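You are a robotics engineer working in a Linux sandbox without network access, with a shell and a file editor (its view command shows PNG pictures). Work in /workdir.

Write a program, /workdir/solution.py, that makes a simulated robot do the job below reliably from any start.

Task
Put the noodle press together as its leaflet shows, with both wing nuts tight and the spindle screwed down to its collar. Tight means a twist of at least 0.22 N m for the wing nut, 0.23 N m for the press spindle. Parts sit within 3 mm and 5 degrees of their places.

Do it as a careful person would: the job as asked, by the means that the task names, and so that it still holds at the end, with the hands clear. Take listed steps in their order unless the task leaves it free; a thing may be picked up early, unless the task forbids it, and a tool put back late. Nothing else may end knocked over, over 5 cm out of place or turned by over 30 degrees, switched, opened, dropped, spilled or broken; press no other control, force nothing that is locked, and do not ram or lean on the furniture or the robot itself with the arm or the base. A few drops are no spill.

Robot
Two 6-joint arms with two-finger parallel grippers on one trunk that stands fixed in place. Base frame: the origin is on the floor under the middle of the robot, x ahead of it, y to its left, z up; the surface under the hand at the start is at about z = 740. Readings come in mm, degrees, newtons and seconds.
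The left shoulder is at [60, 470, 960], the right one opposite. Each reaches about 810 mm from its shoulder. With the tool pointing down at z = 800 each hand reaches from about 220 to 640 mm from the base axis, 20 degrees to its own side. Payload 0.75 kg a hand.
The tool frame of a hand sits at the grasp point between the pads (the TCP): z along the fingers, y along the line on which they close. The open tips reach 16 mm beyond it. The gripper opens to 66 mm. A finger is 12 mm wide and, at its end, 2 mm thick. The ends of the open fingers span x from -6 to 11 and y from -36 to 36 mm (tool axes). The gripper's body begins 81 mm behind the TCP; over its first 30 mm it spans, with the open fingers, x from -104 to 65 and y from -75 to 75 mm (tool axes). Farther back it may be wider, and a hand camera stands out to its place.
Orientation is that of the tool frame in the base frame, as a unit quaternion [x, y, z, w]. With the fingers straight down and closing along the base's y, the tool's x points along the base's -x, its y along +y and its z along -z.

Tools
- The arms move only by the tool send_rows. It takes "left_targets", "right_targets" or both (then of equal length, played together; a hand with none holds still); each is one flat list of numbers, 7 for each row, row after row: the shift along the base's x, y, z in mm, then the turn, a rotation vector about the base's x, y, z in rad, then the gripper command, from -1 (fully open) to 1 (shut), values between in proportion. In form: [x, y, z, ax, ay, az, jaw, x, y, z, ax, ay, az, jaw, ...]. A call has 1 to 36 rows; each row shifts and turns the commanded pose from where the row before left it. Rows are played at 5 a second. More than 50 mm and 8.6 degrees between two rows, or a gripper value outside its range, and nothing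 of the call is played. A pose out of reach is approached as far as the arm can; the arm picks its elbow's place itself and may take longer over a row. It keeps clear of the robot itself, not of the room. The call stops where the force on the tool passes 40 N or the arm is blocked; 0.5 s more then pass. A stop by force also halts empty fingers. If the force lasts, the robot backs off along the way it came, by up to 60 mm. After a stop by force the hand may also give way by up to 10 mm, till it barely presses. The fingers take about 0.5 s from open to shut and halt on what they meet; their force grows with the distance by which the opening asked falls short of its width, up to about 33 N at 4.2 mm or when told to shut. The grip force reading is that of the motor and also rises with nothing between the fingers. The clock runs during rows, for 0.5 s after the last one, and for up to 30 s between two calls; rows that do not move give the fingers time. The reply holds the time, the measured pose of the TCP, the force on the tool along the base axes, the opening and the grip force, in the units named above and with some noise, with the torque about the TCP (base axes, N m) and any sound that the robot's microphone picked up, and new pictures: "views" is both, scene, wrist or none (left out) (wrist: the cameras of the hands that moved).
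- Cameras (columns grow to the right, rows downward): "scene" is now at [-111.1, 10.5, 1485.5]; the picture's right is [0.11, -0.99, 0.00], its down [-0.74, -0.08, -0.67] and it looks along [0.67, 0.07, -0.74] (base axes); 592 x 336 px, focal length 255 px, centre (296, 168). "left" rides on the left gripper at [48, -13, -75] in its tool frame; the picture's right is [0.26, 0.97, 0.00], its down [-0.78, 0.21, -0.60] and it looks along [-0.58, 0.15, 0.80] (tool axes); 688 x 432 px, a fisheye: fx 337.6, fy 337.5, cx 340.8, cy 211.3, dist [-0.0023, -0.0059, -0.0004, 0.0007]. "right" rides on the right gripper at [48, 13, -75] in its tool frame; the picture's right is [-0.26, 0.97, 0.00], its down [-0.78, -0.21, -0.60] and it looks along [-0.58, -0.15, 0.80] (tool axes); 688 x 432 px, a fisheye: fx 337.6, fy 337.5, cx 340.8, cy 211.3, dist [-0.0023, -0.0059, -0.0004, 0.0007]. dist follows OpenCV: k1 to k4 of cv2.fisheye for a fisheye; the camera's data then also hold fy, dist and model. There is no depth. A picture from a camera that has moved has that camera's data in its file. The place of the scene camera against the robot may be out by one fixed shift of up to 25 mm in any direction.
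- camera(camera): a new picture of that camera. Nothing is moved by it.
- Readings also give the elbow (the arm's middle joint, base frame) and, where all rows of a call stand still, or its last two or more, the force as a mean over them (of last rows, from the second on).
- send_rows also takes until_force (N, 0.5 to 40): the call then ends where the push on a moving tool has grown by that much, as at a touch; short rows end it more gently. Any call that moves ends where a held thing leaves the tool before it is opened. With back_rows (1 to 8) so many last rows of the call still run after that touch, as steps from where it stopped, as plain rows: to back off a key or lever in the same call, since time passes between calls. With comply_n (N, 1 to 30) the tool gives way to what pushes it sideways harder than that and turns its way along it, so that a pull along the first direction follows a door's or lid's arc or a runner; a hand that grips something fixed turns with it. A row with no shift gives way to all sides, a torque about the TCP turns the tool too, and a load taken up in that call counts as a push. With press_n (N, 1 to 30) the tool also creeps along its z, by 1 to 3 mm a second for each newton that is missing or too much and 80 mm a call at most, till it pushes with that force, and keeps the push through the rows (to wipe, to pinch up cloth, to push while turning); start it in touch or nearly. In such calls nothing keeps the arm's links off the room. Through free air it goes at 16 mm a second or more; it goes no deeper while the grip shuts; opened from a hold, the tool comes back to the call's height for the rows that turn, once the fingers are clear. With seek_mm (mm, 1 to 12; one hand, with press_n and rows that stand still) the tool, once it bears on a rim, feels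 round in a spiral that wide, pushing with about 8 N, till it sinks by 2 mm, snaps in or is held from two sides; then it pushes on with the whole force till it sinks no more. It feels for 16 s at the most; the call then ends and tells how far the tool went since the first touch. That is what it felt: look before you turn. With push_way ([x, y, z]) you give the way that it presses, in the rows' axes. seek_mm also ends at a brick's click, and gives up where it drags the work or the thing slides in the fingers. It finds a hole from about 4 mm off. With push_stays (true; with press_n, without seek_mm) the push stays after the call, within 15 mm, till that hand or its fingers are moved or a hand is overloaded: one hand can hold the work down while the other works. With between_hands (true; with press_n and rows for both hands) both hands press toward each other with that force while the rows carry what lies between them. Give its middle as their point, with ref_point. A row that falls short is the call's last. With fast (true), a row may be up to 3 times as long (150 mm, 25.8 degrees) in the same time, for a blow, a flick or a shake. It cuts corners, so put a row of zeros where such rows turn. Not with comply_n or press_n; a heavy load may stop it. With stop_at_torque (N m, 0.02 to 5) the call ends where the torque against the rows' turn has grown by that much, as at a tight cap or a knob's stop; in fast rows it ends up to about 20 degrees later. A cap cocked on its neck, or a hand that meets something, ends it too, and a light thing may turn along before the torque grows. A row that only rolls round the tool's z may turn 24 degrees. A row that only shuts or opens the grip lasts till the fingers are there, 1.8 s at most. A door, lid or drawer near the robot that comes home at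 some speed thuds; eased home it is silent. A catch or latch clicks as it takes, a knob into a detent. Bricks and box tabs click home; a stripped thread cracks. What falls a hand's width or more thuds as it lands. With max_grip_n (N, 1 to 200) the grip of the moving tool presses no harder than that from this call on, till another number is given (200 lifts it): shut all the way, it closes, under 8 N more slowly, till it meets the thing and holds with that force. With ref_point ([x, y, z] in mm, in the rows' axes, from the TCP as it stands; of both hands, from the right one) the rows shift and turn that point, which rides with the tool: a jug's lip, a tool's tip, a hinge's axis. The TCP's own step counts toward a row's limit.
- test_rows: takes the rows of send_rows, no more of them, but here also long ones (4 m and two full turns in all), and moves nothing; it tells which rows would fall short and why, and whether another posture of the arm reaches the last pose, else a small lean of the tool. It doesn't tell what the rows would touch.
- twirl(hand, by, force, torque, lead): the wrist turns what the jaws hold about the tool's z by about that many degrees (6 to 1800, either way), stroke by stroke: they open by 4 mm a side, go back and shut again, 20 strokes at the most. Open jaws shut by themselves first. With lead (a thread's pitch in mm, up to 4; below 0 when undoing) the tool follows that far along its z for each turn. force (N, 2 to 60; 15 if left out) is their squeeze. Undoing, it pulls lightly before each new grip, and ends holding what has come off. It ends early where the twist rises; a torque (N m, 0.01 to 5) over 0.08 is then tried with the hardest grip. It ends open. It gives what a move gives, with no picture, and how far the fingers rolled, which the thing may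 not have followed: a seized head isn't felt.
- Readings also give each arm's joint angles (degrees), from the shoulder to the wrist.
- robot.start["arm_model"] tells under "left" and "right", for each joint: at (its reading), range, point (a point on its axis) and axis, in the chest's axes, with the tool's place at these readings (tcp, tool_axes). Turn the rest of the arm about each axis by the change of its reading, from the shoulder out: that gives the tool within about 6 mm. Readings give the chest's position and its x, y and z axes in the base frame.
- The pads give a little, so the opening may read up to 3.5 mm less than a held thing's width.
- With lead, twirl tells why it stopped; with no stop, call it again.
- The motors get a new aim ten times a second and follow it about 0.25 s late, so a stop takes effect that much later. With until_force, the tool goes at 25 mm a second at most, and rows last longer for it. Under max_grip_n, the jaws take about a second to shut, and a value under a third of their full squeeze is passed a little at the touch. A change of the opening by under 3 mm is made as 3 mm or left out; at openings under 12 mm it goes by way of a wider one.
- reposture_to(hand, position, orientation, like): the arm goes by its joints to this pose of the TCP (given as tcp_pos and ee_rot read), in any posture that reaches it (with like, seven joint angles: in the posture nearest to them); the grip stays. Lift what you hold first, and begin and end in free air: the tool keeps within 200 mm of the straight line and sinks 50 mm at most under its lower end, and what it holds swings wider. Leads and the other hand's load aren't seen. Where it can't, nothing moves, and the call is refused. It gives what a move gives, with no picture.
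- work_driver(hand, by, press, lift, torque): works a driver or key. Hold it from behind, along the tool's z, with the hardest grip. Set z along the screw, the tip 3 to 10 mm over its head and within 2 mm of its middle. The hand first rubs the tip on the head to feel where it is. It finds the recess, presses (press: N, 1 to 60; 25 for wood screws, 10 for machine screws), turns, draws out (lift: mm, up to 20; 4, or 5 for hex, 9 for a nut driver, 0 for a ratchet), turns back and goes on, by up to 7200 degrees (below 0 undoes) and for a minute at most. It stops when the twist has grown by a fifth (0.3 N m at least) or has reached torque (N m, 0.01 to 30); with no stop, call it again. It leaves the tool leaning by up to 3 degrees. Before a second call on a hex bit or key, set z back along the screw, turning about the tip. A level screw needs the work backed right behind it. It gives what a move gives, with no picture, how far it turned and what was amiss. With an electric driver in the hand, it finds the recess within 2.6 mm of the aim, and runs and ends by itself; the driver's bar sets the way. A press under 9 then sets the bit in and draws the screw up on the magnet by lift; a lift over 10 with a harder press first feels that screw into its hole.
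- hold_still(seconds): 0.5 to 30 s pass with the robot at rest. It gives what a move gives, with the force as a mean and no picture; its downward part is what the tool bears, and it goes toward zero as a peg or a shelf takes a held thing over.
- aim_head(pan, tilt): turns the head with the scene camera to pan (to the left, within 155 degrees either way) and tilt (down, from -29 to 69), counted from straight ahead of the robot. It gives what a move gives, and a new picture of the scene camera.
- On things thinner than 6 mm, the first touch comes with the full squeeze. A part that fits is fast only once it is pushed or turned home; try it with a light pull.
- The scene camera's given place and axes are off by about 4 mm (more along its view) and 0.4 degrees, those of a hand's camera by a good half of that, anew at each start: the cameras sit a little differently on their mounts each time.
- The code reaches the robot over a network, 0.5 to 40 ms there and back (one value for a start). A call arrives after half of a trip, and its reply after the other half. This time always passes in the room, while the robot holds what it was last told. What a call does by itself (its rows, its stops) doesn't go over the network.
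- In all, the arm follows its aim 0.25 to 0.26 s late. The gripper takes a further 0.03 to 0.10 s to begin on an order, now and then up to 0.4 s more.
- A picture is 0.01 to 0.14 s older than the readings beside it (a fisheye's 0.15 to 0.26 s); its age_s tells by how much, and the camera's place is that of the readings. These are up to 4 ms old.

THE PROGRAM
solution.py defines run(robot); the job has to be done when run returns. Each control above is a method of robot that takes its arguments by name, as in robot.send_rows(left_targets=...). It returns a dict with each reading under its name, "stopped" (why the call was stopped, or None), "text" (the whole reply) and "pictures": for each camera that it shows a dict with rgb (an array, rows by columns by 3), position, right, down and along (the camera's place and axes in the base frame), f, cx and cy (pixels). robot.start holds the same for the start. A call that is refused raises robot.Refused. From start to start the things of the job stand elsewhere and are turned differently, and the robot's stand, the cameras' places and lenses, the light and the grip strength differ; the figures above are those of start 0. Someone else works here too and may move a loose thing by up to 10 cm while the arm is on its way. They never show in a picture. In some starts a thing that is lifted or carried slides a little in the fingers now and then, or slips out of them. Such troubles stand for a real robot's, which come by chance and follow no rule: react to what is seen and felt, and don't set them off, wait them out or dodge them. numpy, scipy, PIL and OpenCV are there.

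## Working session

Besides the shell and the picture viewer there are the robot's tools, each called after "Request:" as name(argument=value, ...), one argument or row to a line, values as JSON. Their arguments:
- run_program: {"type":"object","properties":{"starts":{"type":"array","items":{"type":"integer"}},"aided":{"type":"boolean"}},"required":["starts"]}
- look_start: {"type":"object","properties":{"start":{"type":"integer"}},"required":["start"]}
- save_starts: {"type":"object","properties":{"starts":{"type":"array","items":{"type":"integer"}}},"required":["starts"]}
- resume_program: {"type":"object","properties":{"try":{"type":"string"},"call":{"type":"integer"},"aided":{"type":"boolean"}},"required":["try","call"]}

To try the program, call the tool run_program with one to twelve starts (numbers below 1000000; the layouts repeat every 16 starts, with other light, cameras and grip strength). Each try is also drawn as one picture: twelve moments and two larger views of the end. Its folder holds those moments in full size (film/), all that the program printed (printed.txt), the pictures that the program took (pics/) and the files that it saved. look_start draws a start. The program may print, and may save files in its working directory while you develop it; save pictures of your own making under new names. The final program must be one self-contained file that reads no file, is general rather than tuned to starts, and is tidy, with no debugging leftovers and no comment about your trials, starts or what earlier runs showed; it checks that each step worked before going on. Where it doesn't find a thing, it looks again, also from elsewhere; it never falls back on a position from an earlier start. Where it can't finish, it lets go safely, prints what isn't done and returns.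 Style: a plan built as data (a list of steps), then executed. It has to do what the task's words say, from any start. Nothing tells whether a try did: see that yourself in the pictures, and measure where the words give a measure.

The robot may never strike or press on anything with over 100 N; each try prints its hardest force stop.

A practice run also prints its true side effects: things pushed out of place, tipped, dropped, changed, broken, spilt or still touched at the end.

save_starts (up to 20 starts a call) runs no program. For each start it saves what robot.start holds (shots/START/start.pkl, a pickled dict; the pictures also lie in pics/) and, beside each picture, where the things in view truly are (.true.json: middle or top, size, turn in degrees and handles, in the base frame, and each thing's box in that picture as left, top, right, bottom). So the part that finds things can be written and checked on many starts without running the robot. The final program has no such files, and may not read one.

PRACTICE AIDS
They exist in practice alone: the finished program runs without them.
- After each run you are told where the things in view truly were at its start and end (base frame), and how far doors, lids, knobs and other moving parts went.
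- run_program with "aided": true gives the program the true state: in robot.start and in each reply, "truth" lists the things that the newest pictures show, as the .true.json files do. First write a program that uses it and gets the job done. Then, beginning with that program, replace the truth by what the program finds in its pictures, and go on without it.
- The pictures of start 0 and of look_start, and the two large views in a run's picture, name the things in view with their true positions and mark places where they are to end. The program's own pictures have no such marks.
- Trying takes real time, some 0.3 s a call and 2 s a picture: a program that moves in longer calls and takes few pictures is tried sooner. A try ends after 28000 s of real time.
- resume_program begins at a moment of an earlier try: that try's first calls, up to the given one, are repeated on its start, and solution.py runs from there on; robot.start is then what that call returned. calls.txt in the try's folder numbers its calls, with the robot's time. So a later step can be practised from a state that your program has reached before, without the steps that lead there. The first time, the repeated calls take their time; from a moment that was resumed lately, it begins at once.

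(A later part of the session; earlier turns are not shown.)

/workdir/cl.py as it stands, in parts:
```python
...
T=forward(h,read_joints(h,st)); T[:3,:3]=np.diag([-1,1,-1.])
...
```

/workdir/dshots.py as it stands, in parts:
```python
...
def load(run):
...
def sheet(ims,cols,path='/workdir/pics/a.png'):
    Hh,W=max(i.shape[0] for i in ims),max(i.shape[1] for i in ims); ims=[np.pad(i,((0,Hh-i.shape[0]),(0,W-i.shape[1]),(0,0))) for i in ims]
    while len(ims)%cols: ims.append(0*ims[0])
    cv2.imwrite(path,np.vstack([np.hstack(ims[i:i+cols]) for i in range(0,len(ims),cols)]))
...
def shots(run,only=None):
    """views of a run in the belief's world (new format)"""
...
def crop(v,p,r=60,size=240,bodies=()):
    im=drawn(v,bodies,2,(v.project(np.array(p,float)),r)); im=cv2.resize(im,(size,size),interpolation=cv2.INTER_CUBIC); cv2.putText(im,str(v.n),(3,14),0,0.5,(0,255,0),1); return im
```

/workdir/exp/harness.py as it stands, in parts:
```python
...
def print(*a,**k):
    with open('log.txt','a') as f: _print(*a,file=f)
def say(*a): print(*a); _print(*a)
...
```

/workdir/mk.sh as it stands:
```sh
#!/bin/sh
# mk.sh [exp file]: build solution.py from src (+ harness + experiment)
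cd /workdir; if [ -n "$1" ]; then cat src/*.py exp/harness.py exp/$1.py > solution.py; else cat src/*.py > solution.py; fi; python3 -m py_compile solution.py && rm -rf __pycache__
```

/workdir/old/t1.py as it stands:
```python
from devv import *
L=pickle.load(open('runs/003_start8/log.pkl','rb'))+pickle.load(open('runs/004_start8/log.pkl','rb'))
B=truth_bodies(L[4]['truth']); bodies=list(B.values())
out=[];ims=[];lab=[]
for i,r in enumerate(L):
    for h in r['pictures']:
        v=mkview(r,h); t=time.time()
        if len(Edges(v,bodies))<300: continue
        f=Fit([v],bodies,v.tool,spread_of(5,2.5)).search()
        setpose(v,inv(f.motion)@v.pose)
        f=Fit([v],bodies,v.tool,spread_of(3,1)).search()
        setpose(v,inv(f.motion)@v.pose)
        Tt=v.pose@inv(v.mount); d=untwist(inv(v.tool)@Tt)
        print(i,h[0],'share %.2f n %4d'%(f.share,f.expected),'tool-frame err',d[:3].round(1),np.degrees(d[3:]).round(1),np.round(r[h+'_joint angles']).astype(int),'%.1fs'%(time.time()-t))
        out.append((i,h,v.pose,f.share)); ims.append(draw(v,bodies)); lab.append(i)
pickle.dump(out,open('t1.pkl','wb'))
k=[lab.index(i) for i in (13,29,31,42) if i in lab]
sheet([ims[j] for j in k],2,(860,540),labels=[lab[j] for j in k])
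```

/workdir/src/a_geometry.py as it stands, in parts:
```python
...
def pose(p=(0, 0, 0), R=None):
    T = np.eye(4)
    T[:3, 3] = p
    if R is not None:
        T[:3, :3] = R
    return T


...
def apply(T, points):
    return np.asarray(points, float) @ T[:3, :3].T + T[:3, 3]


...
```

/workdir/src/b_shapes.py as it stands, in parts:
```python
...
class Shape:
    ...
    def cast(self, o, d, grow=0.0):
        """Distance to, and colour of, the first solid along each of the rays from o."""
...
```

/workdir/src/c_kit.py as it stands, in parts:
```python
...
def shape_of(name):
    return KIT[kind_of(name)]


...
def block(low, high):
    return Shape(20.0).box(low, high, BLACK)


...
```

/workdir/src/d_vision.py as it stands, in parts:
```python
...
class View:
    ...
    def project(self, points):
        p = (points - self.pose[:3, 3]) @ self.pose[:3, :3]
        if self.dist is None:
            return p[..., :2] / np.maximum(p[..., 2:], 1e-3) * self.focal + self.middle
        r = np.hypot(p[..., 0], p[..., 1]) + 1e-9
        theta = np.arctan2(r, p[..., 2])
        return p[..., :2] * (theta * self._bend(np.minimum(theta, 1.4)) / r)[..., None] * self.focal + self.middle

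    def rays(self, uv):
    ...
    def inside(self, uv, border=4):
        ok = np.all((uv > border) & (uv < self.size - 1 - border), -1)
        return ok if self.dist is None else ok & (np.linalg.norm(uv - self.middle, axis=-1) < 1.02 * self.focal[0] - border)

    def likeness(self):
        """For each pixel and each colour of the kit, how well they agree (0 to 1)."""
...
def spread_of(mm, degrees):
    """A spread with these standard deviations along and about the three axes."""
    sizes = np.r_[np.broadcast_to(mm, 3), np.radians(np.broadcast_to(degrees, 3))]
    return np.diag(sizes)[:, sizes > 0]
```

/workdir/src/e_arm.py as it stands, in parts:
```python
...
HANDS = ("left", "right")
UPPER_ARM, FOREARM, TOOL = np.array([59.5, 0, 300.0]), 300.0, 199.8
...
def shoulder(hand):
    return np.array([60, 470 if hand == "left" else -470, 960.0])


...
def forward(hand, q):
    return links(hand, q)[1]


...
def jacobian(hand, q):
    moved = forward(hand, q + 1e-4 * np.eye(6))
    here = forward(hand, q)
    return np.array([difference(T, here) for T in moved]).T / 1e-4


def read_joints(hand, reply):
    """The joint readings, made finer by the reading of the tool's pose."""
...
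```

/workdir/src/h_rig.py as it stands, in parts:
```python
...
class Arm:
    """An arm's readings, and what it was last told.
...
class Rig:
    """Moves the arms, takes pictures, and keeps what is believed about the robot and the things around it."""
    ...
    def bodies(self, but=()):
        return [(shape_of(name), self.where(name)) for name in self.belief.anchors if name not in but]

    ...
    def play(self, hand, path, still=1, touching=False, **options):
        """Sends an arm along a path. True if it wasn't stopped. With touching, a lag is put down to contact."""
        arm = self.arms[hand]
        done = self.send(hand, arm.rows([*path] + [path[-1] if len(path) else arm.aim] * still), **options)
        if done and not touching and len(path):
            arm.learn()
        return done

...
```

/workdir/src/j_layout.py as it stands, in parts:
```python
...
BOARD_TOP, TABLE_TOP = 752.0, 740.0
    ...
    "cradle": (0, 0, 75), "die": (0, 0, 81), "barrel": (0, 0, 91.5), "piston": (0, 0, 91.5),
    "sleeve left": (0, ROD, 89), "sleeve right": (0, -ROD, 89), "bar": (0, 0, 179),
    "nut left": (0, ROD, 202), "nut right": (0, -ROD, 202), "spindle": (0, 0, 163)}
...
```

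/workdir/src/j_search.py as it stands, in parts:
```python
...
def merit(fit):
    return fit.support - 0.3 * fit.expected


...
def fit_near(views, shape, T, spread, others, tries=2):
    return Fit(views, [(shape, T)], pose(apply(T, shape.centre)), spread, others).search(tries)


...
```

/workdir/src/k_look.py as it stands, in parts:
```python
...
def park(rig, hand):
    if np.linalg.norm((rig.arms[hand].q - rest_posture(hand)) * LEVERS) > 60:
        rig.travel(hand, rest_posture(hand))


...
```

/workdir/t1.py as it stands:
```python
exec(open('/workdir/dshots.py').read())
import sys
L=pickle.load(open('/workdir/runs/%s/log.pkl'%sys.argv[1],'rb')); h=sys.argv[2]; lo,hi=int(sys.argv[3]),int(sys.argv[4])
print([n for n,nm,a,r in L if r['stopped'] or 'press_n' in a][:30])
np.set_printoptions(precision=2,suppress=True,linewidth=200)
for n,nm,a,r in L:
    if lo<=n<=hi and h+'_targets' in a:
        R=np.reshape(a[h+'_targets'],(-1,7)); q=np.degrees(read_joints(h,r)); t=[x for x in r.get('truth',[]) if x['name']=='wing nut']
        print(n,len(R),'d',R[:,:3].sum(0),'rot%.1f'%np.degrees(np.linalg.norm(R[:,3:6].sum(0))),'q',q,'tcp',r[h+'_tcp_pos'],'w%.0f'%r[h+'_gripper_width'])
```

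```bash
cd /workdir && python3 t1.py 035_start13 right 2 40 | cut -c1-120; grep -n "def strain" -A14 src/g_room.py
```

```text
[10, 19]
2 21 d [212.5  26.9  51.8] rot10.8 q [ 9.7   9.14 72.1  -1.2  78.88 -0.09] tcp [524.9, -394.7, 1104.6] w66
3 20 d [155.   20.4 -40.6] rot10.0 q [ 9.58 42.52 29.38 -2.18 78.56 -0.78] tcp [682.8, -372.5, 1060.4] w66
4 14 d [0. 0. 0.] rot124.2 q [   9.56   42.73   30.82   -2.42   76.9  -124.7 ] tcp [686.0, -373.0, 1051.3] w66
5 14 d [0. 0. 0.] rot125.8 q [ 9.56 42.65 30.2  -2.31 77.56  0.41] tcp [685.0, -372.7, 1055.2] w66
6 14 d [0. 0. 0.] rot125.0 q [  9.51  42.42  31.51  -2.    77.   125.49] tcp [684.1, -372.3, 1049.9] w66
7 14 d [0. 0. 0.] rot125.8 q [ 9.51 42.41 30.5  -2.58 77.51  0.54] tcp [684.4, -374.3, 1056.0] w66
8 14 d [0. 0. 0.] rot125.0 q [   9.5    42.24   32.23   -2.57   76.41 -124.76] tcp [684.7, -374.2, 1048.0] w66
9 14 d [0. 0. 0.] rot250.8 q [  9.48  42.23  31.23  -2.03  77.12 125.02] tcp [683.9, -372.8, 1053.6] w66
10 13 d [-29.5  66.6  24.8] rot36.5 q [  9.5   42.21  31.14  -2.    77.56 125.  ] tcp [682.6, -372.7, 1053.8] w66
11 13 d [-4.2  8.6 29. ] rot3.2 q [ 10.    41.16  30.2   -2.1   77.14 125.32] tcp [682.4, -367.5, 1072.4] w66
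12 20 d [ 0.   0.  -0.3] rot128.8 q [10.02 41.76 26.47 -1.39 79.97 -3.39] tcp [679.2, -365.4, 1085.6] w66
13 20 d [0.  0.  0.1] rot122.0 q [  10.13   42.68   26.42   -2.48   79.74 -125.19] tcp [682.2, -367.4, 1076.4] w66
14 14 d [0. 0. 0.] rot125.8 q [10.17 42.59 27.09 -1.19 79.4  -0.68] tcp [681.7, -362.6, 1073.4] w66
15 14 d [0. 0. 0.] rot125.0 q [ 10.18  40.96  30.49  -1.92  76.5  125.11] tcp [683.1, -364.7, 1073.7] w66
16 14 d [0. 0. 0.] rot125.8 q [10.18 42.   26.6  -1.2  79.5  -0.48] tcp [680.6, -362.7, 1082.9] w66
17 14 d [0. 0. 0.] rot125.0 q [  10.2    42.88   25.79   -2.59   79.9  -124.99] tcp [682.9, -367.0, 1078.2] w66
18 14 d [0. 0. 0.] rot250.8 q [ 10.17  41.83  28.72  -2.14  78.01 125.01] tcp [682.8, -365.7, 1073.4] w66
19 13 d [ -3.3 -72.2   5.5] rot25.6 q [ 10.18  41.59  29.6   -2.12  77.4  124.81] tcp [683.0, -365.4, 1071.2] w66
20 13 d [ -1.3  -3.6 -23.1] rot3.4 q [ 10.01  42.97  29.69  -1.61  79.01 124.79] tcp [680.6, -366.1, 1052.6] w66
21 14 d [0.  0.  0.1] rot250.2 q [   9.96   43.31   29.4    -1.97   79.58 -124.98] tcp [680.1, -368.0, 1049.9] w66
22 14 d [0. 0. 0.] rot125.8 q [ 9.92 43.45 29.27 -1.39 79.5   0.11] tcp [680.5, -366.3, 1049.3] w66
23 14 d [0. 0. 0.] rot125.0 q [  9.9   43.58  29.96  -1.7   78.75 125.31] tcp [682.2, -367.3, 1044.6] w66
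24 14 d [0. 0. 0.] rot125.8 q [ 9.9  43.59 29.23 -1.28 79.33  0.01] tcp [681.1, -366.1, 1048.2] w66
25 14 d [0. 0. 0.] rot125.0 q [   9.91   43.88   29.18   -1.81   79.48 -125.01] tcp [681.6, -367.7, 1045.3] w66
26 14 d [0. 0. 0.] rot250.8 q [  9.93  43.3   29.8   -1.61  79.3  125.31] tcp [680.2, -367.0, 1047.7] w66
28 14 d [0. 0. 0.] rot250.8 q [   9.88   43.38   30.27   -1.7    79.08 -125.49] tcp [680.5, -367.9, 1044.2] w66
29 14 d [0. 0. 0.] rot125.8 q [ 9.88 43.28 31.4  -1.6  78.02 -0.3 ] tcp [681.5, -367.3, 1039.4] w66
30 14 d [0. 0. 0.] rot125.0 q [  9.9   43.19  30.69  -1.51  78.5  124.92] tcp [681.1, -366.8, 1044.4] w66
31 14 d [0. 0. 0.] rot125.8 q [ 9.9  43.13 29.94 -1.68 79.33 -0.17] tcp [679.6, -367.7, 1048.6] w66
32 14 d [0. 0. 0.] rot125.0 q [   9.91   43.21   31.39   -1.69   78.28 -125.28] tcp [680.7, -367.4, 1039.8] w66
33 14 d [0. 0. 0.] rot250.8 q [  9.87  43.18  30.7   -1.6   78.91 125.03] tcp [679.8, -367.7, 1043.8] w66
63:def strain(q):
64-    """How awkward postures are: 0 at ease, infinite where they mustn't be used."""
65-    degrees = np.degrees(q)
66-    block_inward = np.maximum(np.cos(q[..., 5]) * -1, 0)
67-    room = np.stack([(degrees[..., 2] - 29) / 20, (degrees[..., 4] - 14) / 20, (120 - 22 * block_inward - degrees[..., 4]) / 12,
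68-                     (np.degrees(np.minimum(q - JOINT_LOW, JOINT_HIGH - q)) / [20, 6, 20, 20, 20, 20]).min(-1) - 0.15], -1)
69-    return np.where(room.min(-1) < 0, np.inf, np.sum(np.maximum(1 - room, 0) ** 2, -1))
70-
71-
72-LEVERS = np.array([500, 500, 400, 150, 200, 80.0])  # about how many mm a joint moves the hand for each radian
73-
74-
75-def stretch(a, b, step=10.0):
76-    """Postures on the straight way from a to b in joint space."""
77-    return np.linspace(a, b, 2 + int(np.linalg.norm((b - a) * LEVERS) / step))
```

```bash
cd /workdir && cat cl.py | head -30; cat > t2.py <<'EOF'
exec(open('/workdir/dshots.py').read())
import sys
L=pickle.load(open('/workdir/runs/%s/log.pkl'%sys.argv[1],'rb')); h=sys.argv[2]; lo,hi=int(sys.argv[3]),int(sys.argv[4])
np.set_printoptions(precision=2,suppress=True,linewidth=200)
for n,nm,a,r in L:
    if lo<=n<=hi and h+'_targets' in a:
        q=read_joints(h,r); J=jacobian(h,q); J[:3]/=1000; w=np.r_[r[h+'_contact_force'],r[h+'_wrist_torque']]
        lead=-J.T@w/Arm.STIFFNESS; c=q+lead; T=forward(h,c); wr=T[:3,3]-TOOL*T[:3,2]
        print(n,'q',np.degrees(q[[1,2,4,5]]),'cmd',np.degrees(c[:5]),'tcp',T[:3,3].round(1),'reach %.1f'%np.linalg.norm(wr-shoulder(h)))
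EOF
python3 t2.py 035_start13 right 3 9;  python3 t2.py 035_start13 right 26 33
```

```text
# cl.py hand run [run..]: accumulated command vs reading for each call of chained runs
from devv import *
import sys,glob
h=sys.argv[1]; runs=[glob.glob('runs/%s*'%r)[0] for r in sys.argv[3:]]; first=int(sys.argv[2])
st=pickle.load(open('shots/%s/start.pkl'%runs[0].split('start')[-1],'rb'))
T=forward(h,read_joints(h,st)); T[:3,:3]=np.diag([-1,1,-1.])
logs=[pickle.load(open(r+'/log.pkl','rb')) for r in runs]
L=[e for k,l in enumerate(logs) for e in l if k==len(logs)-1 or e[0]<logs[k+1][0][0]]
for n,name,arg,r in L:
    if h+'_targets' not in arg: continue
    rows=np.array(arg[h+'_targets']).reshape(-1,7)
    for w in rows: T=pose(T[:3,3]+w[:3],Rotation.from_rotvec(w[3:6]).as_matrix()@T[:3,:3])
    q=read_joints(h,r); A=forward(h,q)
    if n>=first: print(n,len(rows),'t%.1f'%r['clock'],'cmd',T[:3,3].round(1),'tcp',A[:3,3].round(1),'q',np.degrees(q).round(1),'lead',np.degrees(inverse(h,T)-q).round(1),'F',np.round(r[h+'_contact_force']).astype(int),r[h+'_gripper_width'],r['stopped'] or '')
3 q [42.52 29.38 78.56 -0.78] cmd [10.27 42.29 28.71 -1.32 74.15] tcp [ 694.2 -359.5 1075.7] reach 598.8
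4 q [  42.73   30.82   76.9  -124.7 ] cmd [ 9.59 42.89 31.31 -2.76 80.06] tcp [ 676.  -375.5 1041.3] reach 596.6
5 q [42.65 30.2  77.56  0.41] cmd [ 8.76 42.47 30.06 -3.4  77.34] tcp [ 687.2 -385.1 1058.7] reach 597.7
6 q [ 42.42  31.51  77.   125.49] cmd [ 9.89 42.22 31.43 -1.61 77.27] tcp [ 682.2 -367.1 1052. ] reach 596.4
7 q [42.41 30.5  77.51  0.54] cmd [ 9.5  42.41 30.53 -3.02 77.75] tcp [ 683.8 -376.1 1055.4] reach 597.3
8 q [  42.24   32.23   76.41 -124.76] cmd [ 9.36 42.02 32.14 -2.93 76.8 ] tcp [ 683.8 -377.3 1050.5] reach 595.8
9 q [ 42.23  31.23  77.12 125.02] cmd [ 9.2  42.02 30.87 -2.19 75.3 ] tcp [ 690.  -375.5 1061.6] reach 597.0
26 q [ 43.3   29.8   79.3  125.31] cmd [10.15 42.95 29.21 -1.28 76.16] tcp [ 689.2 -361.7 1061. ] reach 598.4
28 q [  43.38   30.27   79.08 -125.49] cmd [ 9.93 43.23 30.06 -1.89 78.12] tcp [ 683.4 -367.4 1048.8] reach 597.7
29 q [43.28 31.4  78.02 -0.3 ] cmd [ 9.1  43.4  31.91 -2.1  81.48] tcp [ 671.6 -379.4 1029.7] reach 596.0
30 q [ 43.19  30.69  78.5  124.92] cmd [ 9.39 43.28 30.88 -2.16 79.64] tcp [ 678.6 -375.2 1040.3] reach 596.9
31 q [43.13 29.94 79.33 -0.17] cmd [ 9.11 42.76 29.17 -2.87 74.91] tcp [ 695.2 -377.9 1065.9] reach 598.4
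32 q [  43.21   31.39   78.28 -125.28] cmd [ 9.65 42.8  30.83 -2.5  75.71] tcp [ 689.6 -371.5 1052.6] reach 597.0
33 q [ 43.18  30.7   78.91 125.03] cmd [ 9.57 42.73 30.01 -2.32 75.49] tcp [ 691.3 -371.5 1059.2] reach 597.7
```

```bash
cd /workdir && cat > exp/s1.py <<'EOF'
def main(robot):
    rig=Rig(robot); h='right'; arm=rig.arms[h]
    rig.keep_out = [(block((180, -600, 640), (1200, 600, BOARD_TOP + 205)), np.eye(4))]
    def series(tag,tos,step,still=1,**o):
        out=[]
        for to in tos:
            a=np.degrees(arm.aim[5]); rolls=np.linspace(a,to,1+max(1,int(np.ceil(abs(to-a)/step))))[1:]
            rig.play(h,[np.r_[arm.aim[:5],np.radians(r)] for r in rolls],still,touching=True,**o); out.append((np.degrees(arm.q[2]),rig.reply[h+'_tcp_pos'][2]))
        out=np.array(out); say(tag,'elbow',out[:,0].round(1),'zptp %.1f'%np.ptp(out[:,1]))
    park(rig,h)
    for q in ([10,42,30,-2,78,0],[10,36,42,-2,72,0]):
        rig.play(h,np.linspace(arm.aim,np.radians(q),30)); arm.side*=0
        series('zero',[0]*5,5)
        series('20',[60,120,60,0,-60,-120,-60,0,60,120,0],20)
        series('7',[60,120,60,0,-60,-120,-60,0,60,120,0],7)
        series('2',[20,40,60,80,60,40,20,0],2)
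        series('20 still5',[60,120,60,0,-60,-120,-60,0],20,5)
EOF
./mk.sh s1
```

```text
(no output)
```

Request:
run_program(
  starts=[13],
  aided=true,
)

```text
start 13: the program ran to its end; ended at 195 s after 89 calls; force stops 0; side effects: none; picture: runs/036_start13/film.png
truly, at the start (base frame, mm): cradle plate middle [392.0, 340.0, 759.0], turned -90.0 degrees; noodle die middle [617.0, 261.0, 764.0], turned -11.0 degrees; press barrel middle [583.0, 398.0, 789.0], turned 29.0 degrees; piston middle [509.0, 497.0, 769.0], turned 48.0 degrees; spacer sleeve middle [577.0, -107.0, 807.0], turned -90.0 degrees; spacer sleeve middle [577.0, -157.0, 807.0], turned -90.0 degrees; cross bar middle [482.0, 340.0, 760.0], turned -90.0 degrees; wing nut middle [348.0, -55.0, 761.0], turned -55.0 degrees; press spindle middle [577.0, -215.0, 803.0], turned 0.0 degrees; press base middle [507.0, 90.0, 857.0], turned -90.0 degrees; noodle press board middle [507.0, 90.0, 746.0], turned -90.0 degrees
truly, at the end (base frame, mm): cradle plate middle [392.0, 340.0, 759.0], turned -90.0 degrees; noodle die middle [617.0, 261.0, 764.0], turned -11.0 degrees; press barrel middle [583.0, 398.0, 789.0], turned 29.0 degrees; piston middle [509.0, 497.0, 769.0], turned 48.0 degrees; spacer sleeve middle [577.0, -107.0, 807.0], turned -90.0 degrees; spacer sleeve middle [577.0, -157.0, 807.0], turned -90.0 degrees; cross bar middle [482.0, 340.0, 760.0], turned -90.0 degrees; wing nut middle [629.0, -276.0, 761.0], turned -154.0 degrees; wing nut middle [348.0, -55.0, 761.0], turned -55.0 degrees; press spindle middle [577.0, -215.0, 803.0], turned 0.0 degrees; drying stand middle [577.0, -165.0, 775.0], turned -90.0 degrees; press base middle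 [507.0, 90.0, 857.0], turned -90.0 degrees; noodle press board middle [507.0, 90.0, 746.0], turned -90.0 degrees
zero elbow [29.  28.9 28.9 28.9 28.9] zptp 0.3
20 elbow [31.2 32.8 31.7 30.7 30.3 31.  29.3 29.6 31.3 32.4 30.9] zptp 13.0
7 elbow [30.3 32.9 31.7 30.5 30.9 31.9 30.8 30.5 30.2 32.4 30.1] zptp 11.3
2 elbow [30.1 29.9 31.6 32.  31.5 30.2 30.9 30.6] zptp 12.0
20 still5 elbow [31.9 31.4 30.7 30.4 31.  31.3 31.2 30.1] zptp 12.2
zero elbow [41.6 41.6 41.6 41.6 41.6] zptp 0.0
20 elbow [41.7 42.8 42.6 41.8 41.9 42.1 42.1 41.8 41.7 42.5 42. ] zptp 6.0
7 elbow [41.8 42.3 42.5 41.2 42.2 42.8 41.8 41.5 41.5 42.3 41.4] zptp 9.4
2 elbow [41.8 41.5 41.8 42.5 41.7 42.  41.2 41.9] zptp 6.7
20 still5 elbow [42.6 42.5 42.4 41.9 41.6 42.9 41.6 41.9] zptp 7.9
real 134 s, cpu 2, calls 89
```

```bash
cd /workdir
awk '/=== STEP 12/,/=== END 12/' runs/034_start13/log.txt | grep -v "settle\|glide\|stir" | cut -c1-190 | head -24; echo; awk '/=== STEP 10/,/=== END 10/' runs/034_start13/log.txt | grep -v "roll\|engage\|glide\|stir" | cut -c1-200 | head -42
```

```text
=== STEP 12 screw the spindle down to its collar
 #834 look right | base 0.67/70 z1.0 | board 0.87/85 z1.2
 #836 look right | base 0.71/103 z1.1 | board 0.77/53 z0.9
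    lay spindle at[ 577 -216  802] t0 err[ 0.4 -1.  -1.5] y0 t0 dz-0.0 
    examine spindle True 
    plan_carry PLAN spindle r 0.6 fall0 pt[ 0  0 73] w16 take 55/-180 put 55/-135 
 #839 look right | base 0.00/0 z0.0 NO | board 0.00/0 z0.8 NO | spindle 0.72/42 z0.6 at[ 578 -215  801] t0 err[ 1.  -0.  -1.6] y0 t0
 #841 look right | base 0.00/0 z0.0 NO | board 0.53/8 z0.3 NO | spindle 0.48/65 z0.8 at[ 578 -215  801] t0 err[ 1.2 -0.2 -1.5] y0 t0
    take width 15.2 grip off [0.1 0.  1.3] [ 0.  -0.1  0. ] 
 #847 look right | base 0.00/0 z1.4 NO | spindle 0.44/83 z1.7 at[ 508   93 1004] t3 err[ 1.6  0.7 -3.2] y45 t1 | bar 0.00/0 z0.0 NO at[508  91 939] t0 err[ 0.6 -0.4  0. ] y-89 t0
 #849 look left | base 0.64/93 z0.6 | spindle 0.30/31 z2.4 at[ 508   92 1007] t3 err[ 1.6  0.2 -0.4] y45 t1 | bar 0.67/240 z4.1 at[507  91 938] t0 err[ 0.3  0.1 -1.2] y-89 t0
 #851 look left | base 0.62/59 z0.6 | spindle 0.32/44 z1.2 at[ 507   93 1007] t3 err[1.  0.8 0.3] y45 t1 | bar 0.71/272 z2.6 at[508  91 938] t0 err[ 0.5 -0.  -1.5] y-89 t0
 #854 look left | base 0.61/58 z0.8 | spindle 0.34/50 z0.4 at[508  91 992] t0 err[ 0.7 -0.3 -0.6] y44 t2 | bar 0.69/253 z0.7 at[508  91 938] t0 err[ 0.5  0.  -1.5] y-89 t0
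    line_up [-0.3  0.1 36.4] [0. 0. 0.] doubt 0.80 
 #856 look left | base 0.65/59 z0.6 | spindle 0.40/64 z1.9 at[510  91 987] t1 err[ 0.7  0.3 -0.6] y43 t2 | bar 0.67/233 z1.1 at[508  91 937] t0 err[ 0.7  0.2 -1.5] y-89 t0
    enter False feel=False off [-1.8 -1.5 31.4] [-0.   0.5 -0. ] 
 #859 look right | base 0.00/0 z0.0 NO | spindle 0.43/81 z2.0 at[ 511   93 1007] t2 err[2.7 2.  0.2] y43 t2 | bar 0.00/0 z0.0 NO at[508  91 937] t0 err[ 0.7  0.2 -1.5] y-89 t0
 #862 look left | base 0.75/86 z0.6 | spindle 0.36/28 z2.2 at[ 509   91 1007] t2 err[1.1 0.3 0.2] y43 t2 | bar 0.73/250 z1.7 at[508  91 937] t0 err[ 0.9  0.4 -1.5] y-89 t0
 #864 look left | base 0.66/62 z1.1 | spindle 0.29/40 z1.1 at[ 509   91 1007] t2 err[1.1 0.2 0.4] y43 t2 | bar 0.73/277 z1.4 at[508  91 938] t0 err[ 0.8  0.5 -1.4] y-89 t0
 #869 look left | base 0.64/59 z1.0 | spindle 0.38/56 z1.1 at[507  91 994] t0 err[ 0.6  0.2 -0.2] y44 t0 | bar 0.71/264 z1.0 at[508  91 938] t0 err[ 0.8  0.4 -1.4] y-89 t0
 #874 look left | base 0.64/60 z0.9 | spindle 0.33/50 z0.8 at[507  91 994] t0 err[ 0.3  0.8 -0.2] y44 t0 | bar 0.73/269 z0.5 at[508  91 938] t0 err[ 0.8  0.4 -1.4] y-89 t0
    line_up [-0.1  0.8 37.8] [-0.1  0.  -0.2] doubt 0.76 
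 #876 look left | base 0.64/60 z0.8 | spindle 0.44/68 z1.2 at[507  90 975] t2 err[-0.2 -1.   0.3] y44 t0 | bar 0.67/235 z0.8 at[508  91 938] t0 err[ 0.8  0.5 -1.4] y-89 t0
    enter True feel=False off [-0.4  3.5 19.3] [2.4 0.1 0.1] 

=== STEP 10 screw the first wing nut tight
 #370 look right | base 0.81/166 z1.1 | board 0.73/29 z0.8
 #372 look right | base 0.73/123 z0.7 | board 0.68/19 z0.3 NO
    lay nut left at[350 -58 761] t90 err[-0.3 -0.3  1.1] y-55 t90 dz2.5 
    examine nut left True 
    plan_carry PLAN nut left r 2.2 fall0 pt[ 0  6 16] w39 take 9/-146 put 81/-144 
 #374 look right | base 0.00/0 z0.0 NO | board 0.61/17 z0.2 NO | nut left 0.58/101 z0.4 at[350 -58 761] t90 err[-0.1 -0.1  1. ] y-55 t90
 #376 look right | base 0.00/0 z0.0 NO | board 0.63/16 z0.4 NO | nut left 0.50/104 z1.0 at[350 -58 761] t90 err[-0.2 -0.4  1. ] y-55 t90
    settle 1.3|4 0.9|-0
 [10 #382 the fingers missed the nut left]
Setback at 'screw the first wing nut tight': the fingers missed the nut left.
 #387 look left | base 0.73/139 z0.2 | board 0.76/64 z0.7
 #391 look right | base 0.82/166 z0.8 | board 0.75/30 z0.8
 #393 look right | base 0.74/129 z1.0 | board 0.74/21 z0.5 NO
    hunt nut left 85/0.61[396 -41 765] 84/0.60[396 -41 765] 
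    lay nut left at[404 -44 760] t124 err[ 0.8 -1.1  0.3] y-76 t124 dz1.2 
    examine nut left True (3s)
    plan_carry PLAN nut left r 6.2 VIA[384 -88 761] pt[ 0 -6 16] w39 take 1/131 put 35/-15 (6s)
 #395 look right | base 0.83/64 z1.7 | board 0.67/22 z0.7 NO | nut left 0.50/78 z0.5 at[404 -43 760] t124 err[ 1.4 -0.5  0.2] y-76 t124
 #397 look right | base 0.84/58 z0.7 | board 0.57/13 z0.6 NO | nut left 0.50/92 z1.2 at[404 -44 760] t124 err[ 1.4 -0.8  0.2] y-76 t124
    settle 1.7|5 0.6|-1
    take width 39.1 grip off [ 0.3  0.  -2.9] [0.  0.1 0. ] 
 #405 look right | base 0.00/0 z0.0 NO | nut left 0.71/103 z0.8 at[372 -89 804] t89 err[-0.5 -0.4  0.3] y77 t89 | board 0.68/18 z0.3 NO
 #411 look right | base 0.81/179 z0.7 | board 0.65/26 z0.7
 #413 look right | base 0.81/154 z0.7 | board 0.68/18 z0.3 NO
    lay nut left at[374 -86 761] t89 err[-0.3 -0.7  1.2] y74 t90 dz2.5 
    examine nut left True 
    plan_carry PLAN nut left l 1.5 fall0 pt[ 0 -6 16] w39 take 45/166 put 45/101 
 #416 look left | base 0.55/94 z0.5 | board 0.62/35 z1.1 | nut left 0.60/93 z1.3 at[373 -85 761] t89 err[-1.4 -0.4  0.7] y74 t90
 #418 look left | base 0.22/20 z0.6 NO | board 0.54/12 z0.8 NO | nut left 0.51/124 z1.1 at[373 -85 760] t90 err[-1.  -0.4  0.4] y74 t90
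    settle 1.7|4 1.1|0
 [10 #424 the fingers missed the nut left]
Setback at 'screw the first wing nut tight': the fingers missed the nut left.
 #428 look left | base 0.72/138 z0.2 | board 0.78/75 z0.9
 #432 look right | base 0.82/184 z0.9 | board 0.65/25 z0.6
 #434 look right | base 0.80/155 z0.9 | board 0.70/20 z0.6 NO
    hunt nut left 101/0.65[ 399 -100  758] 101/0.64[ 399 -100  758] 
    lay nut left at[ 386 -105  761] t90 err[ 0.4 -0.2  1.1] y88 t90 dz2.8 
    examine nut left True (4s)
    plan_carry PLAN nut left r 2.2 fall0 pt[ 0  6 16] w39 take 9/169 put 81/-145 
 #436 look right | base 0.83/62 z0.5 | board 0.57/12 z0.6 NO | nut left 0.61/106 z0.4 at[ 387 -106  761] t90 err[ 0.7 -0.7  1. ] y88 t90
 #438 look right | base 0.83/50 z0.3 | board 0.53/7 z0.3 NO | nut left 0.58/117 z0.7 at[ 387 -106  761] t90 err[ 0.7 -0.8  0.9] y88 t90
```

```bash
cd /workdir && sed -n 1,62p src/g_room.py; sed -n 78,120p src/g_room.py
```

```text
# ---------------------------------------------------------------- collisions
ROOMY = 15.0  # clearances are only told up to this


class Cloud:
    """Points on a moving thing, each with the margin that it should keep, sorted into small groups."""

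    def __init__(self, points, margins):
        groups = [np.c_[points, np.broadcast_to(margins, len(points))]]
        while len(groups[0]) > 24:
            groups = [half for g in groups for half in np.array_split(g[np.argsort(g[:, np.ptp(g[:, :3], axis=0).argmax()])], 2)]
        self.groups = np.array([np.resize(g, (len(groups[0]), 4)) for g in groups])
        self.centres = self.groups[..., :3].mean(1)
        self.radii = (np.linalg.norm(self.groups[..., :3] - self.centres[:, None], axis=2) + self.groups[..., 3]).max(1)
        self.centre = self.centres.mean(0)
        self.radius = (np.linalg.norm(self.centres - self.centre, axis=1) + self.radii).max()

    def clearance(self, poses, bodies):
        """For each of many poses, the least room left between the points and the (shape, pose) bodies."""
        least = np.full(len(poses), ROOMY)
        middles = poses[:, :3, :3] @ self.centre + poses[:, :3, 3]
        for shape, T in bodies:
            near = np.flatnonzero((shape.distance(apply(inv(T), middles)) < self.radius + ROOMY) & (least > -ROOMY))
            if not len(near):
                continue
            local = inv(T) @ poses[near]
            turn, shift = np.swapaxes(local[:, :3, :3], 1, 2), local[:, None, :3, 3]
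            bound = shape.distance((self.centres @ turn + shift).reshape(-1, 3)).reshape(len(near), -1) - self.radii
            m, k = np.nonzero(bound < least[near, None])
            if len(m):
                points = self.groups[k, :, :3] @ turn[m] + shift[m]
                gaps = shape.distance(points.reshape(-1, 3)).reshape(len(m), -1) - self.groups[k, :, 3]
                np.minimum.at(least, near[m], gaps.min(1))
        return least


def finger_cloud(shape):
    fine, coarse = shape.surface(3.0), shape.surface(6.0)
    points = np.vstack([fine[fine[:, 2] > -12], coarse[coarse[:, 2] <= -12]])
    return Cloud(points, 1.0 + 0.05 * (16 - points[:, 2]))


FINGER_CLOUDS = {side: finger_cloud(shape) for side, shape in FINGERS.items()}
PALM_CLOUD = Cloud(PALM.surface(6.0), 2.0)
FOREARM_CLOUD = Cloud(np.linspace(0, FOREARM, 16)[:, None] * Z, 45.0)
PART_CLOUDS = {kind: Cloud(shape.surface(7.0), 2.0) for kind, shape in KIT.items() if kind not in ("board", "base", "stand")}


def hand_bodies(tool, opening):
    return [(PALM, tool)] + [(FINGERS[side], tool @ pose(side * opening / 2 * Y)) for side in (1, -1)]


def hand_clearance(forearms, tools, opening, bodies):
    """The room that the fingers have, and the room that the rest of the arm has."""
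    apart = np.zeros_like(tools)
    apart[:, :3, 3] = tools[:, :3, 1] * np.reshape(opening, (-1, 1)) / 2
    gaps = [FINGER_CLOUDS[side].clearance(tools + side * apart, bodies) for side in (1, -1)]
    return np.array([np.minimum(*gaps), np.minimum(PALM_CLOUD.clearance(tools, bodies), FOREARM_CLOUD.clearance(forearms, bodies))])




def find_way(start, goal, free):
    """Postures to pass on the way from start to goal, or None. free(postures) tells which are allowed."""
    if free(stretch(start, goal)).all():
        return [start, goal]
    random = np.random.default_rng(0)
    trees = [[(start, None)], [(goal, None)]]

    def grow(tree, target):
        k = np.argmin(np.linalg.norm((np.array([node[0] for node in tree]) - target) * LEVERS, axis=1))
        way = stretch(tree[k][0], target)
        ok = free(way)
        last = len(way) - 1 if ok.all() else np.argmin(ok) - 2
        if last > 0:
            tree.append((way[last], k))
        return tree[-1][0] if last > 0 else None, ok.all()

    def branch(tree):
        way, k = [], len(tree) - 1
        while k is not None:
            way.append(tree[k][0])
            k = tree[k][1]
        return way

    for turn in range(400):
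        raised = np.radians([0, -12, 0, 0, 0, 0])
        target = start + random.random() * (goal - start) + raised + random.normal(size=6) * (60 + turn) / LEVERS
        reached, _ = grow(trees[turn % 2], target)
        if reached is not None and grow(trees[1 - turn % 2], reached)[1]:
            way = branch(trees[0])[::-1] + branch(trees[1])[1:]
            short = [way[0]]
            while len(way) > 1:
                k = next(k for k in range(len(way) - 1, 0, -1) if k == 1 or free(stretch(way[0], way[k])).all())
                way = way[k:]
                short.append(way[0])
            return short
    return None
```

```bash
cd /workdir && awk '/=== STEP 10/,/=== END 10/' runs/034_start13/log.txt | grep "plan_carry\|missed\|take width" | cut -c1-150; for s in 10 14; do echo $s; awk '/=== STEP 10/,/=== END 11/' runs/034_start$s/log.txt | grep "plan_carry\|^ \[\|take width\|STEP\|lay nut" | cut -c1-150; done; cat > t2.py <<'EOF'
exec(open('/workdir/dshots.py').read())
import sys
L=pickle.load(open('/workdir/runs/%s/log.pkl'%sys.argv[1],'rb')); lo,hi=int(sys.argv[2]),int(sys.argv[3])
for n,nm,a,r in L:
    for h in HANDS:
      if lo<=n<=hi and h+'_targets' in a:
        R=np.reshape(a[h+'_targets'],(-1,7))
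        print(n,h[0],len(R),'d',R[:,:3].sum(0),'jaw %.2f'%R[-1,6],'tcp',r[h+'_tcp_pos'],'w%.1f'%r[h+'_gripper_width'],'g%.0f'%r[h+'_grasp_force'],'F',np.round(r[h+'_contact_force']),(r['stopped'] or '')[:60])
EOF
python3 t2.py 034_start13 377 381; python3 t2.py 034_start13 419 423
cat > t3.py <<'EOF'
exec(open('/workdir/dshots.py').read())
ims=[]
V=shots('034_start13',[370,372,376,391,393,397,413,418,432,438])
for n,v in V.items():
    p=apply(v.things['nut left'],11*Z) if 'nut left' in v.things else {391:(404,-44,760),393:(404,-44,760),432:(386,-105,761)}[n]
    ims.append(crop(v,p,70,240))
sheet(ims,5)
EOF
rm -f pics/a.png; python3 t3.py
```

```text
    plan_carry PLAN nut left r 2.2 fall0 pt[ 0  6 16] w39 take 9/-146 put 81/-144 
 [10 #382 the fingers missed the nut left]
Setback at 'screw the first wing nut tight': the fingers missed the nut left.
    plan_carry PLAN nut left r 6.2 VIA[384 -88 761] pt[ 0 -6 16] w39 take 1/131 put 35/-15 (6s)
    take width 39.1 grip off [ 0.3  0.  -2.9] [0.  0.1 0. ] 
    plan_carry PLAN nut left l 1.5 fall0 pt[ 0 -6 16] w39 take 45/166 put 45/101 
 [10 #424 the fingers missed the nut left]
Setback at 'screw the first wing nut tight': the fingers missed the nut left.
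    plan_carry PLAN nut left r 2.2 fall0 pt[ 0  6 16] w39 take 9/169 put 81/-145 
 [10 #444 the fingers missed the nut left]
Setback at 'screw the first wing nut tight': the fingers missed the nut left.
    plan_carry PLAN nut left l 0.6 fall0 pt[ 0 -2 16] w39 take 45/171 put 45/105 
    take width 38.9 grip off [ 2.7  0.  -5.1] [0. 0. 0.] 
10
=== STEP 10 screw the first wing nut tight
    lay nut left at[ 420 -140  761] t90 err[0.1 0.3 1.2] y-76 t90 dz3.0 
    plan_carry PLAN nut left r 1.4 fall0 pt[ 0 -6 16] w39 take 54/-167 put 36/-115 
    take width 37.6 grip off [-2.9  0.  -4.6] [-0.   0.7  0. ] 
 [10 #462 the nut left didn't become tight]
=== STEP 11 screw the second wing nut tight
    lay nut right at[ 375 -292  761] t90 err[-0.5  0.   1. ] y121 t90 dz2.5 
    plan_carry PLAN nut right r 1.6 fall0 pt[ 0  6 16] w39 take 36/32 put 54/160 
    take width 37.6 grip off [ 3.2  0.  -3.9] [-0.  -0.1  0. ] 
 [11 #512 the nut right has slipped out of the fingers]
    lay nut right at[ 601 -247  771] t89 err[0.2 0.6 1.4] y-50 t90 dz4.0 
    plan_carry PLAN nut right r 5.2 VIA[383 -84 761] pt[ 0  6 16] w39 take 26/-89 put 15/-45 (6s)
    take width 38.8 grip off [-1.4  0.  -5.7] [0.  0.5 0. ] 
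    lay nut right at[370 -81 761] t91 err[-0.4  0.3  1.1] y45 t90 dz3.0 
    plan_carry PLAN nut right r 1.4 fall0 pt[ 0 -6 16] w39 take 55/134 put 36/155 
    take width 37.6 grip off [-3.7  0.  -2.7] [ 0.  -0.1 -0. ] 
 [11 #564 the nut right has slipped out of the fingers]
    lay nut right at[ 388 -179  761] t90 err[-0.6  1.1  1.2] y-48 t90 dz3.8 
    plan_carry PLAN nut right r 1.9 fall0 pt[ 0 -6 16] w39 take 9/-139 put 81/-130 
 [11 #588 the fingers missed the nut right]
    lay nut right at[ 420 -166  763] t0 err[-0.2  0.8 -0.1] y-139 t0 dz2.5 
    plan_carry PLAN nut right r 0.7 fall0 pt[ 0 -2 16] w39 take 21/141 put 21/-110 
    take width 38.4 grip off [ 2.9  0.  -6.2] [-0.  -0.2 -0. ] 
14
377 r 10 d [-1.3  0.4 -4.2] jaw -0.58 tcp [341.1, -61.8, 786.7] w52.0 g0 F [0. 0. 2.] 
378 r 5 d [ 4.1  5.2 -7.4] jaw -0.58 tcp [342.2, -61.0, 774.9] w52.0 g0 F [-2. -4.  2.] 
379 r 7 d [ -3.1  -4.8 -14.5] jaw -0.58 tcp [341.7, -63.0, 766.3] w52.1 g0 F [-2. -3.  6.] 
380 r 3 d [0. 0. 0.] jaw 1.00 tcp [341.4, -61.0, 766.2] w0.0 g20 F [-1. -1.  6.] 
381 r 3 d [-0.1  6.5 10.2] jaw -0.58 tcp [343.5, -61.3, 766.8] w52.4 g0 F [ 2.  2. -1.] 
419 l 10 d [ 5.9 -2.3  1.1] jaw -0.58 tcp [366.8, -78.8, 786.8] w51.9 g0 F [-4.  8.  3.] 
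420 l 5 d [  0.8   0.6 -12. ] jaw -0.58 tcp [367.3, -79.1, 775.9] w51.9 g0 F [-3.  6.  3.] 
421 l 7 d [  0.2   0.  -10.3] jaw -0.58 tcp [367.7, -79.2, 767.8] w51.7 g0 F [-3.  8.  5.] 
422 l 3 d [0. 0. 0.] jaw 1.00 tcp [370.0, -79.4, 767.6] w8.2 g25 F [-2.  2.  2.] 
423 l 3 d [-0.6 -3.3  9.8] jaw -0.58 tcp [371.1, -78.7, 768.0] w52.1 g0 F [ 1. -4. -1.] 
```

View /workdir/pics/a.png

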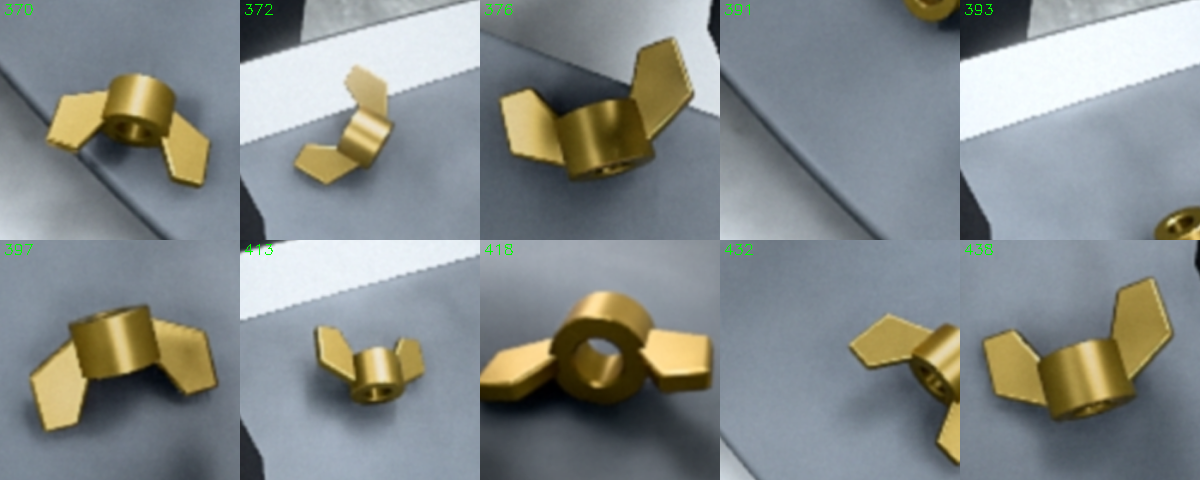

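```bash
cd /workdir && awk '/=== STEP 12/,/=== END 12/' runs/034_start13/log.txt | grep -v "settle\|look" | cut -c1-150 | sed -n '8,32p'; cat tplan.py | head -20; cat exp/full.py
```

```text
    line_up [-0.1  0.8 37.8] [-0.1  0.  -0.2] doubt 0.76 
    enter True feel=False off [-0.4  3.5 19.3] [2.4 0.1 0.1] 
      glide to 164 [  0.1   1.  166.2] [ -0.1  -0.3 135.3] F[11. 15. -1.]
      glide to 160 [  1.1   1.6 165.7] [ -0.5  -1.  135.5] F[3. 4. 6.]
      stir (3, 2) [  0.7   0.6 166.2] [ -0.6  -0.7 135.6] F[ 7. 10. -0.]
      glide to 160 [  0.7   0.6 167.2] [ -0.4  -0.8 135. ] F[ 1.  0. -2.]
      stir (3, 3) [ -0.3   0.8 166.3] [  0.5  -0.6 135.2] F[ -7. -11.   2.]
      glide to 160 [  1.1   1.2 165.8] [ -0.7  -0.5 135.4] F[-2. -1.  3.]
      glide to 166 [  0.2   0.  166.2] [ -0.8   0.4 135.5] F[ 7. 11. -1.]
      stir (3, 4) [  0.2  -1.1 165.3] [ -0.9   0.9 135.8] F[-3. -5.  2.]
    lower [-1.3  0.9  2.3] [0.4 0.9 0.8] 
    seen_in_seat spindle [-0.2 -0.5  2.3] [  0.1   1.5 131.1] at[508  91 958] t0 err[ 0.6 -1.1 -0.7] y45 t0 
 [12 #891 no free way for the left arm]
Setback at 'screw the spindle down to its collar': no free way for the left arm.
    seen_in_seat spindle [0.1 0.9 2. ] [ -0.7   0.3 134.7] at[508  90 958] t0 err[ 1.  -1.9 -1. ] y45 t0 
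 [12 #897 no free way for the left arm]
Setback at 'screw the spindle down to its collar': no free way for the left arm.
    seen_in_seat spindle [0.  0.9 2.2] [ -0.7   0.4 134.3] at[508  90 958] t0 err[ 1.2 -1.9 -0.8] y45 t0 
 [12 #904 no free way for the left arm]
Setback at 'screw the spindle down to its collar': no free way for the left arm.
    seen_in_seat spindle [0.4 0.5 2.2] [ -1.5   0.7 134.2] at[508  90 958] t0 err[ 1.3 -1.7 -0.8] y45 t0 
 [12 #911 no free way for the left arm]
Setback at 'screw the spindle down to its collar': no free way for the left arm.
    seen_in_seat spindle [0.2 0.8 2.1] [ -0.8   0.6 134.3] at[508  90 958] t0 err[ 1.1 -2.  -0.9] y45 t0 
 [12 #918 no free way for the left arm]
from devv import *
exec(open('exp/harness.py').read(),G); fill=G['fill']
import json,sys
def all_truth(s):
    seen={}
    for c in ['scene','left','right']:
        for t in json.load(open(f'shots/{s}/pics/000_{c}.true.json'))['things']: seen[(t['name'],tuple(t.get('centre',[])))]=t
    return list(seen.values())
def named(things):
    B=truth_bodies(things); out={}
    for k,b in B.items():
        n=k.strip("'")
        if n in('sleeve','nut'): continue
        out[n]=b
    for n in('sleeve','nut'):
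        L=sorted([b for k,b in B.items() if k.strip("'")==n],key=lambda b:-b[1][1,3])
        for side,b in zip(('left','right'),L): out[n+' '+side]=b
    return out
class Fake:
    def __init__(s,st): s.start=st
def main(robot): steps(Rig(robot))
```

```bash
cd /workdir && awk '/=== STEP 8/,/=== END 8/' runs/034_start14/log.txt | grep -v "settle" | cut -c1-150 | head -8; cat > t3.py <<'EOF'
exec(open('/workdir/dshots.py').read())
import re
def filled(f):
    sh,T=f.bodies[0][0],f.pose; tot=n=0
    pts=apply(T,np.random.default_rng(0).uniform(sh.corners.min(0),sh.corners.max(0),(400,3)))
    for v in f.views:
        uv=v.project(pts); rays=v.rays(uv); d,c=v.cast([(sh,T)],rays)
        ok=v.inside(uv)&(d<v.cast(list(f.others)+v.blockers,rays)[0]); px=np.rint(uv[ok]).astype(int)
        tot+=v.likeness()[px[:,1],px[:,0],c[ok]].sum(); n+=np.isfinite(d).sum()
    return tot/(n+1)
ims=[]
for st in ('14','13','10'):
    txt=open('/workdir/runs/034_start%s/log.txt'%st).read()
    for step,name in ((7,'sleeve left'),(8,'sleeve right'),(12,'spindle')):
        if '=== STEP %d '%step not in txt: continue
        ns=[int(x) for x in re.findall(r'#(\d+) look',txt[txt.index('=== STEP %d '%step):])[:2]]
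        V=list(shots('034_start'+st,ns).values()); sh=shape_of(name); T=V[0].things[name]; others=[(shape_of(n),P) for n,P in V[0].things.items() if n not in(name,'board')]
        f=fit_near(V,sh,T,spread_of(3,min(8,250/sh.radius)),others); print(st,name,'share %.2f merit %.0f fill %.2f'%(f.share,merit(f),filled(f)),(f.pose[:3,3]-T[:3,3]).round(1))
        if step==8:
            for v in V: ims.append(crop(v,apply(T,45*Z),90,200,[(sh,f.pose)] if 0 else ()))
sheet(ims,6)
EOF
rm -f pics/a.png; python3 t3.py
```

```text
=== STEP 8 put the second sleeve on its rod
 #251 look right | base 0.73/169 z0.7 | board 0.71/48 z0.5
 #254 look right | base 0.75/173 z0.7 | board 0.77/39 z0.4
    hunt sleeve right -13/0.24[ 577 -253  760] -13/0.24[ 577 -253  760] 
    examine sleeve right False 
 #256 look right | base 0.72/156 z0.5 | board 0.79/73 z0.9
 #258 look right | base 0.72/155 z0.7 | board 0.76/68 z0.7
 #260 look scene | base 0.68/47 z0.1 | board 0.74/56 z0.3
14 sleeve left share 0.33 merit 9 fill 0.68 [-0.4  0.2 -2.1]
14 sleeve right share 0.23 merit -14 fill 0.56 [-0.6  0.1 -1.8]
13 sleeve left share 0.54 merit 58 fill 0.94 [-1.3  1.4 -1. ]
13 sleeve right share 0.48 merit 44 fill 0.89 [-0.8  0.9 -0.8]
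13 spindle share 0.58 merit 83 fill 0.80 [-0.9  0.  -1.5]
10 sleeve left share 0.49 merit 45 fill 0.88 [-0.3  0.8 -2. ]
10 sleeve right share 0.42 merit 30 fill 0.84 [ 0.4  1.6 -1.6]
10 spindle share 0.56 merit 61 fill 0.84 [-0.1  0.3 -1.6]
```

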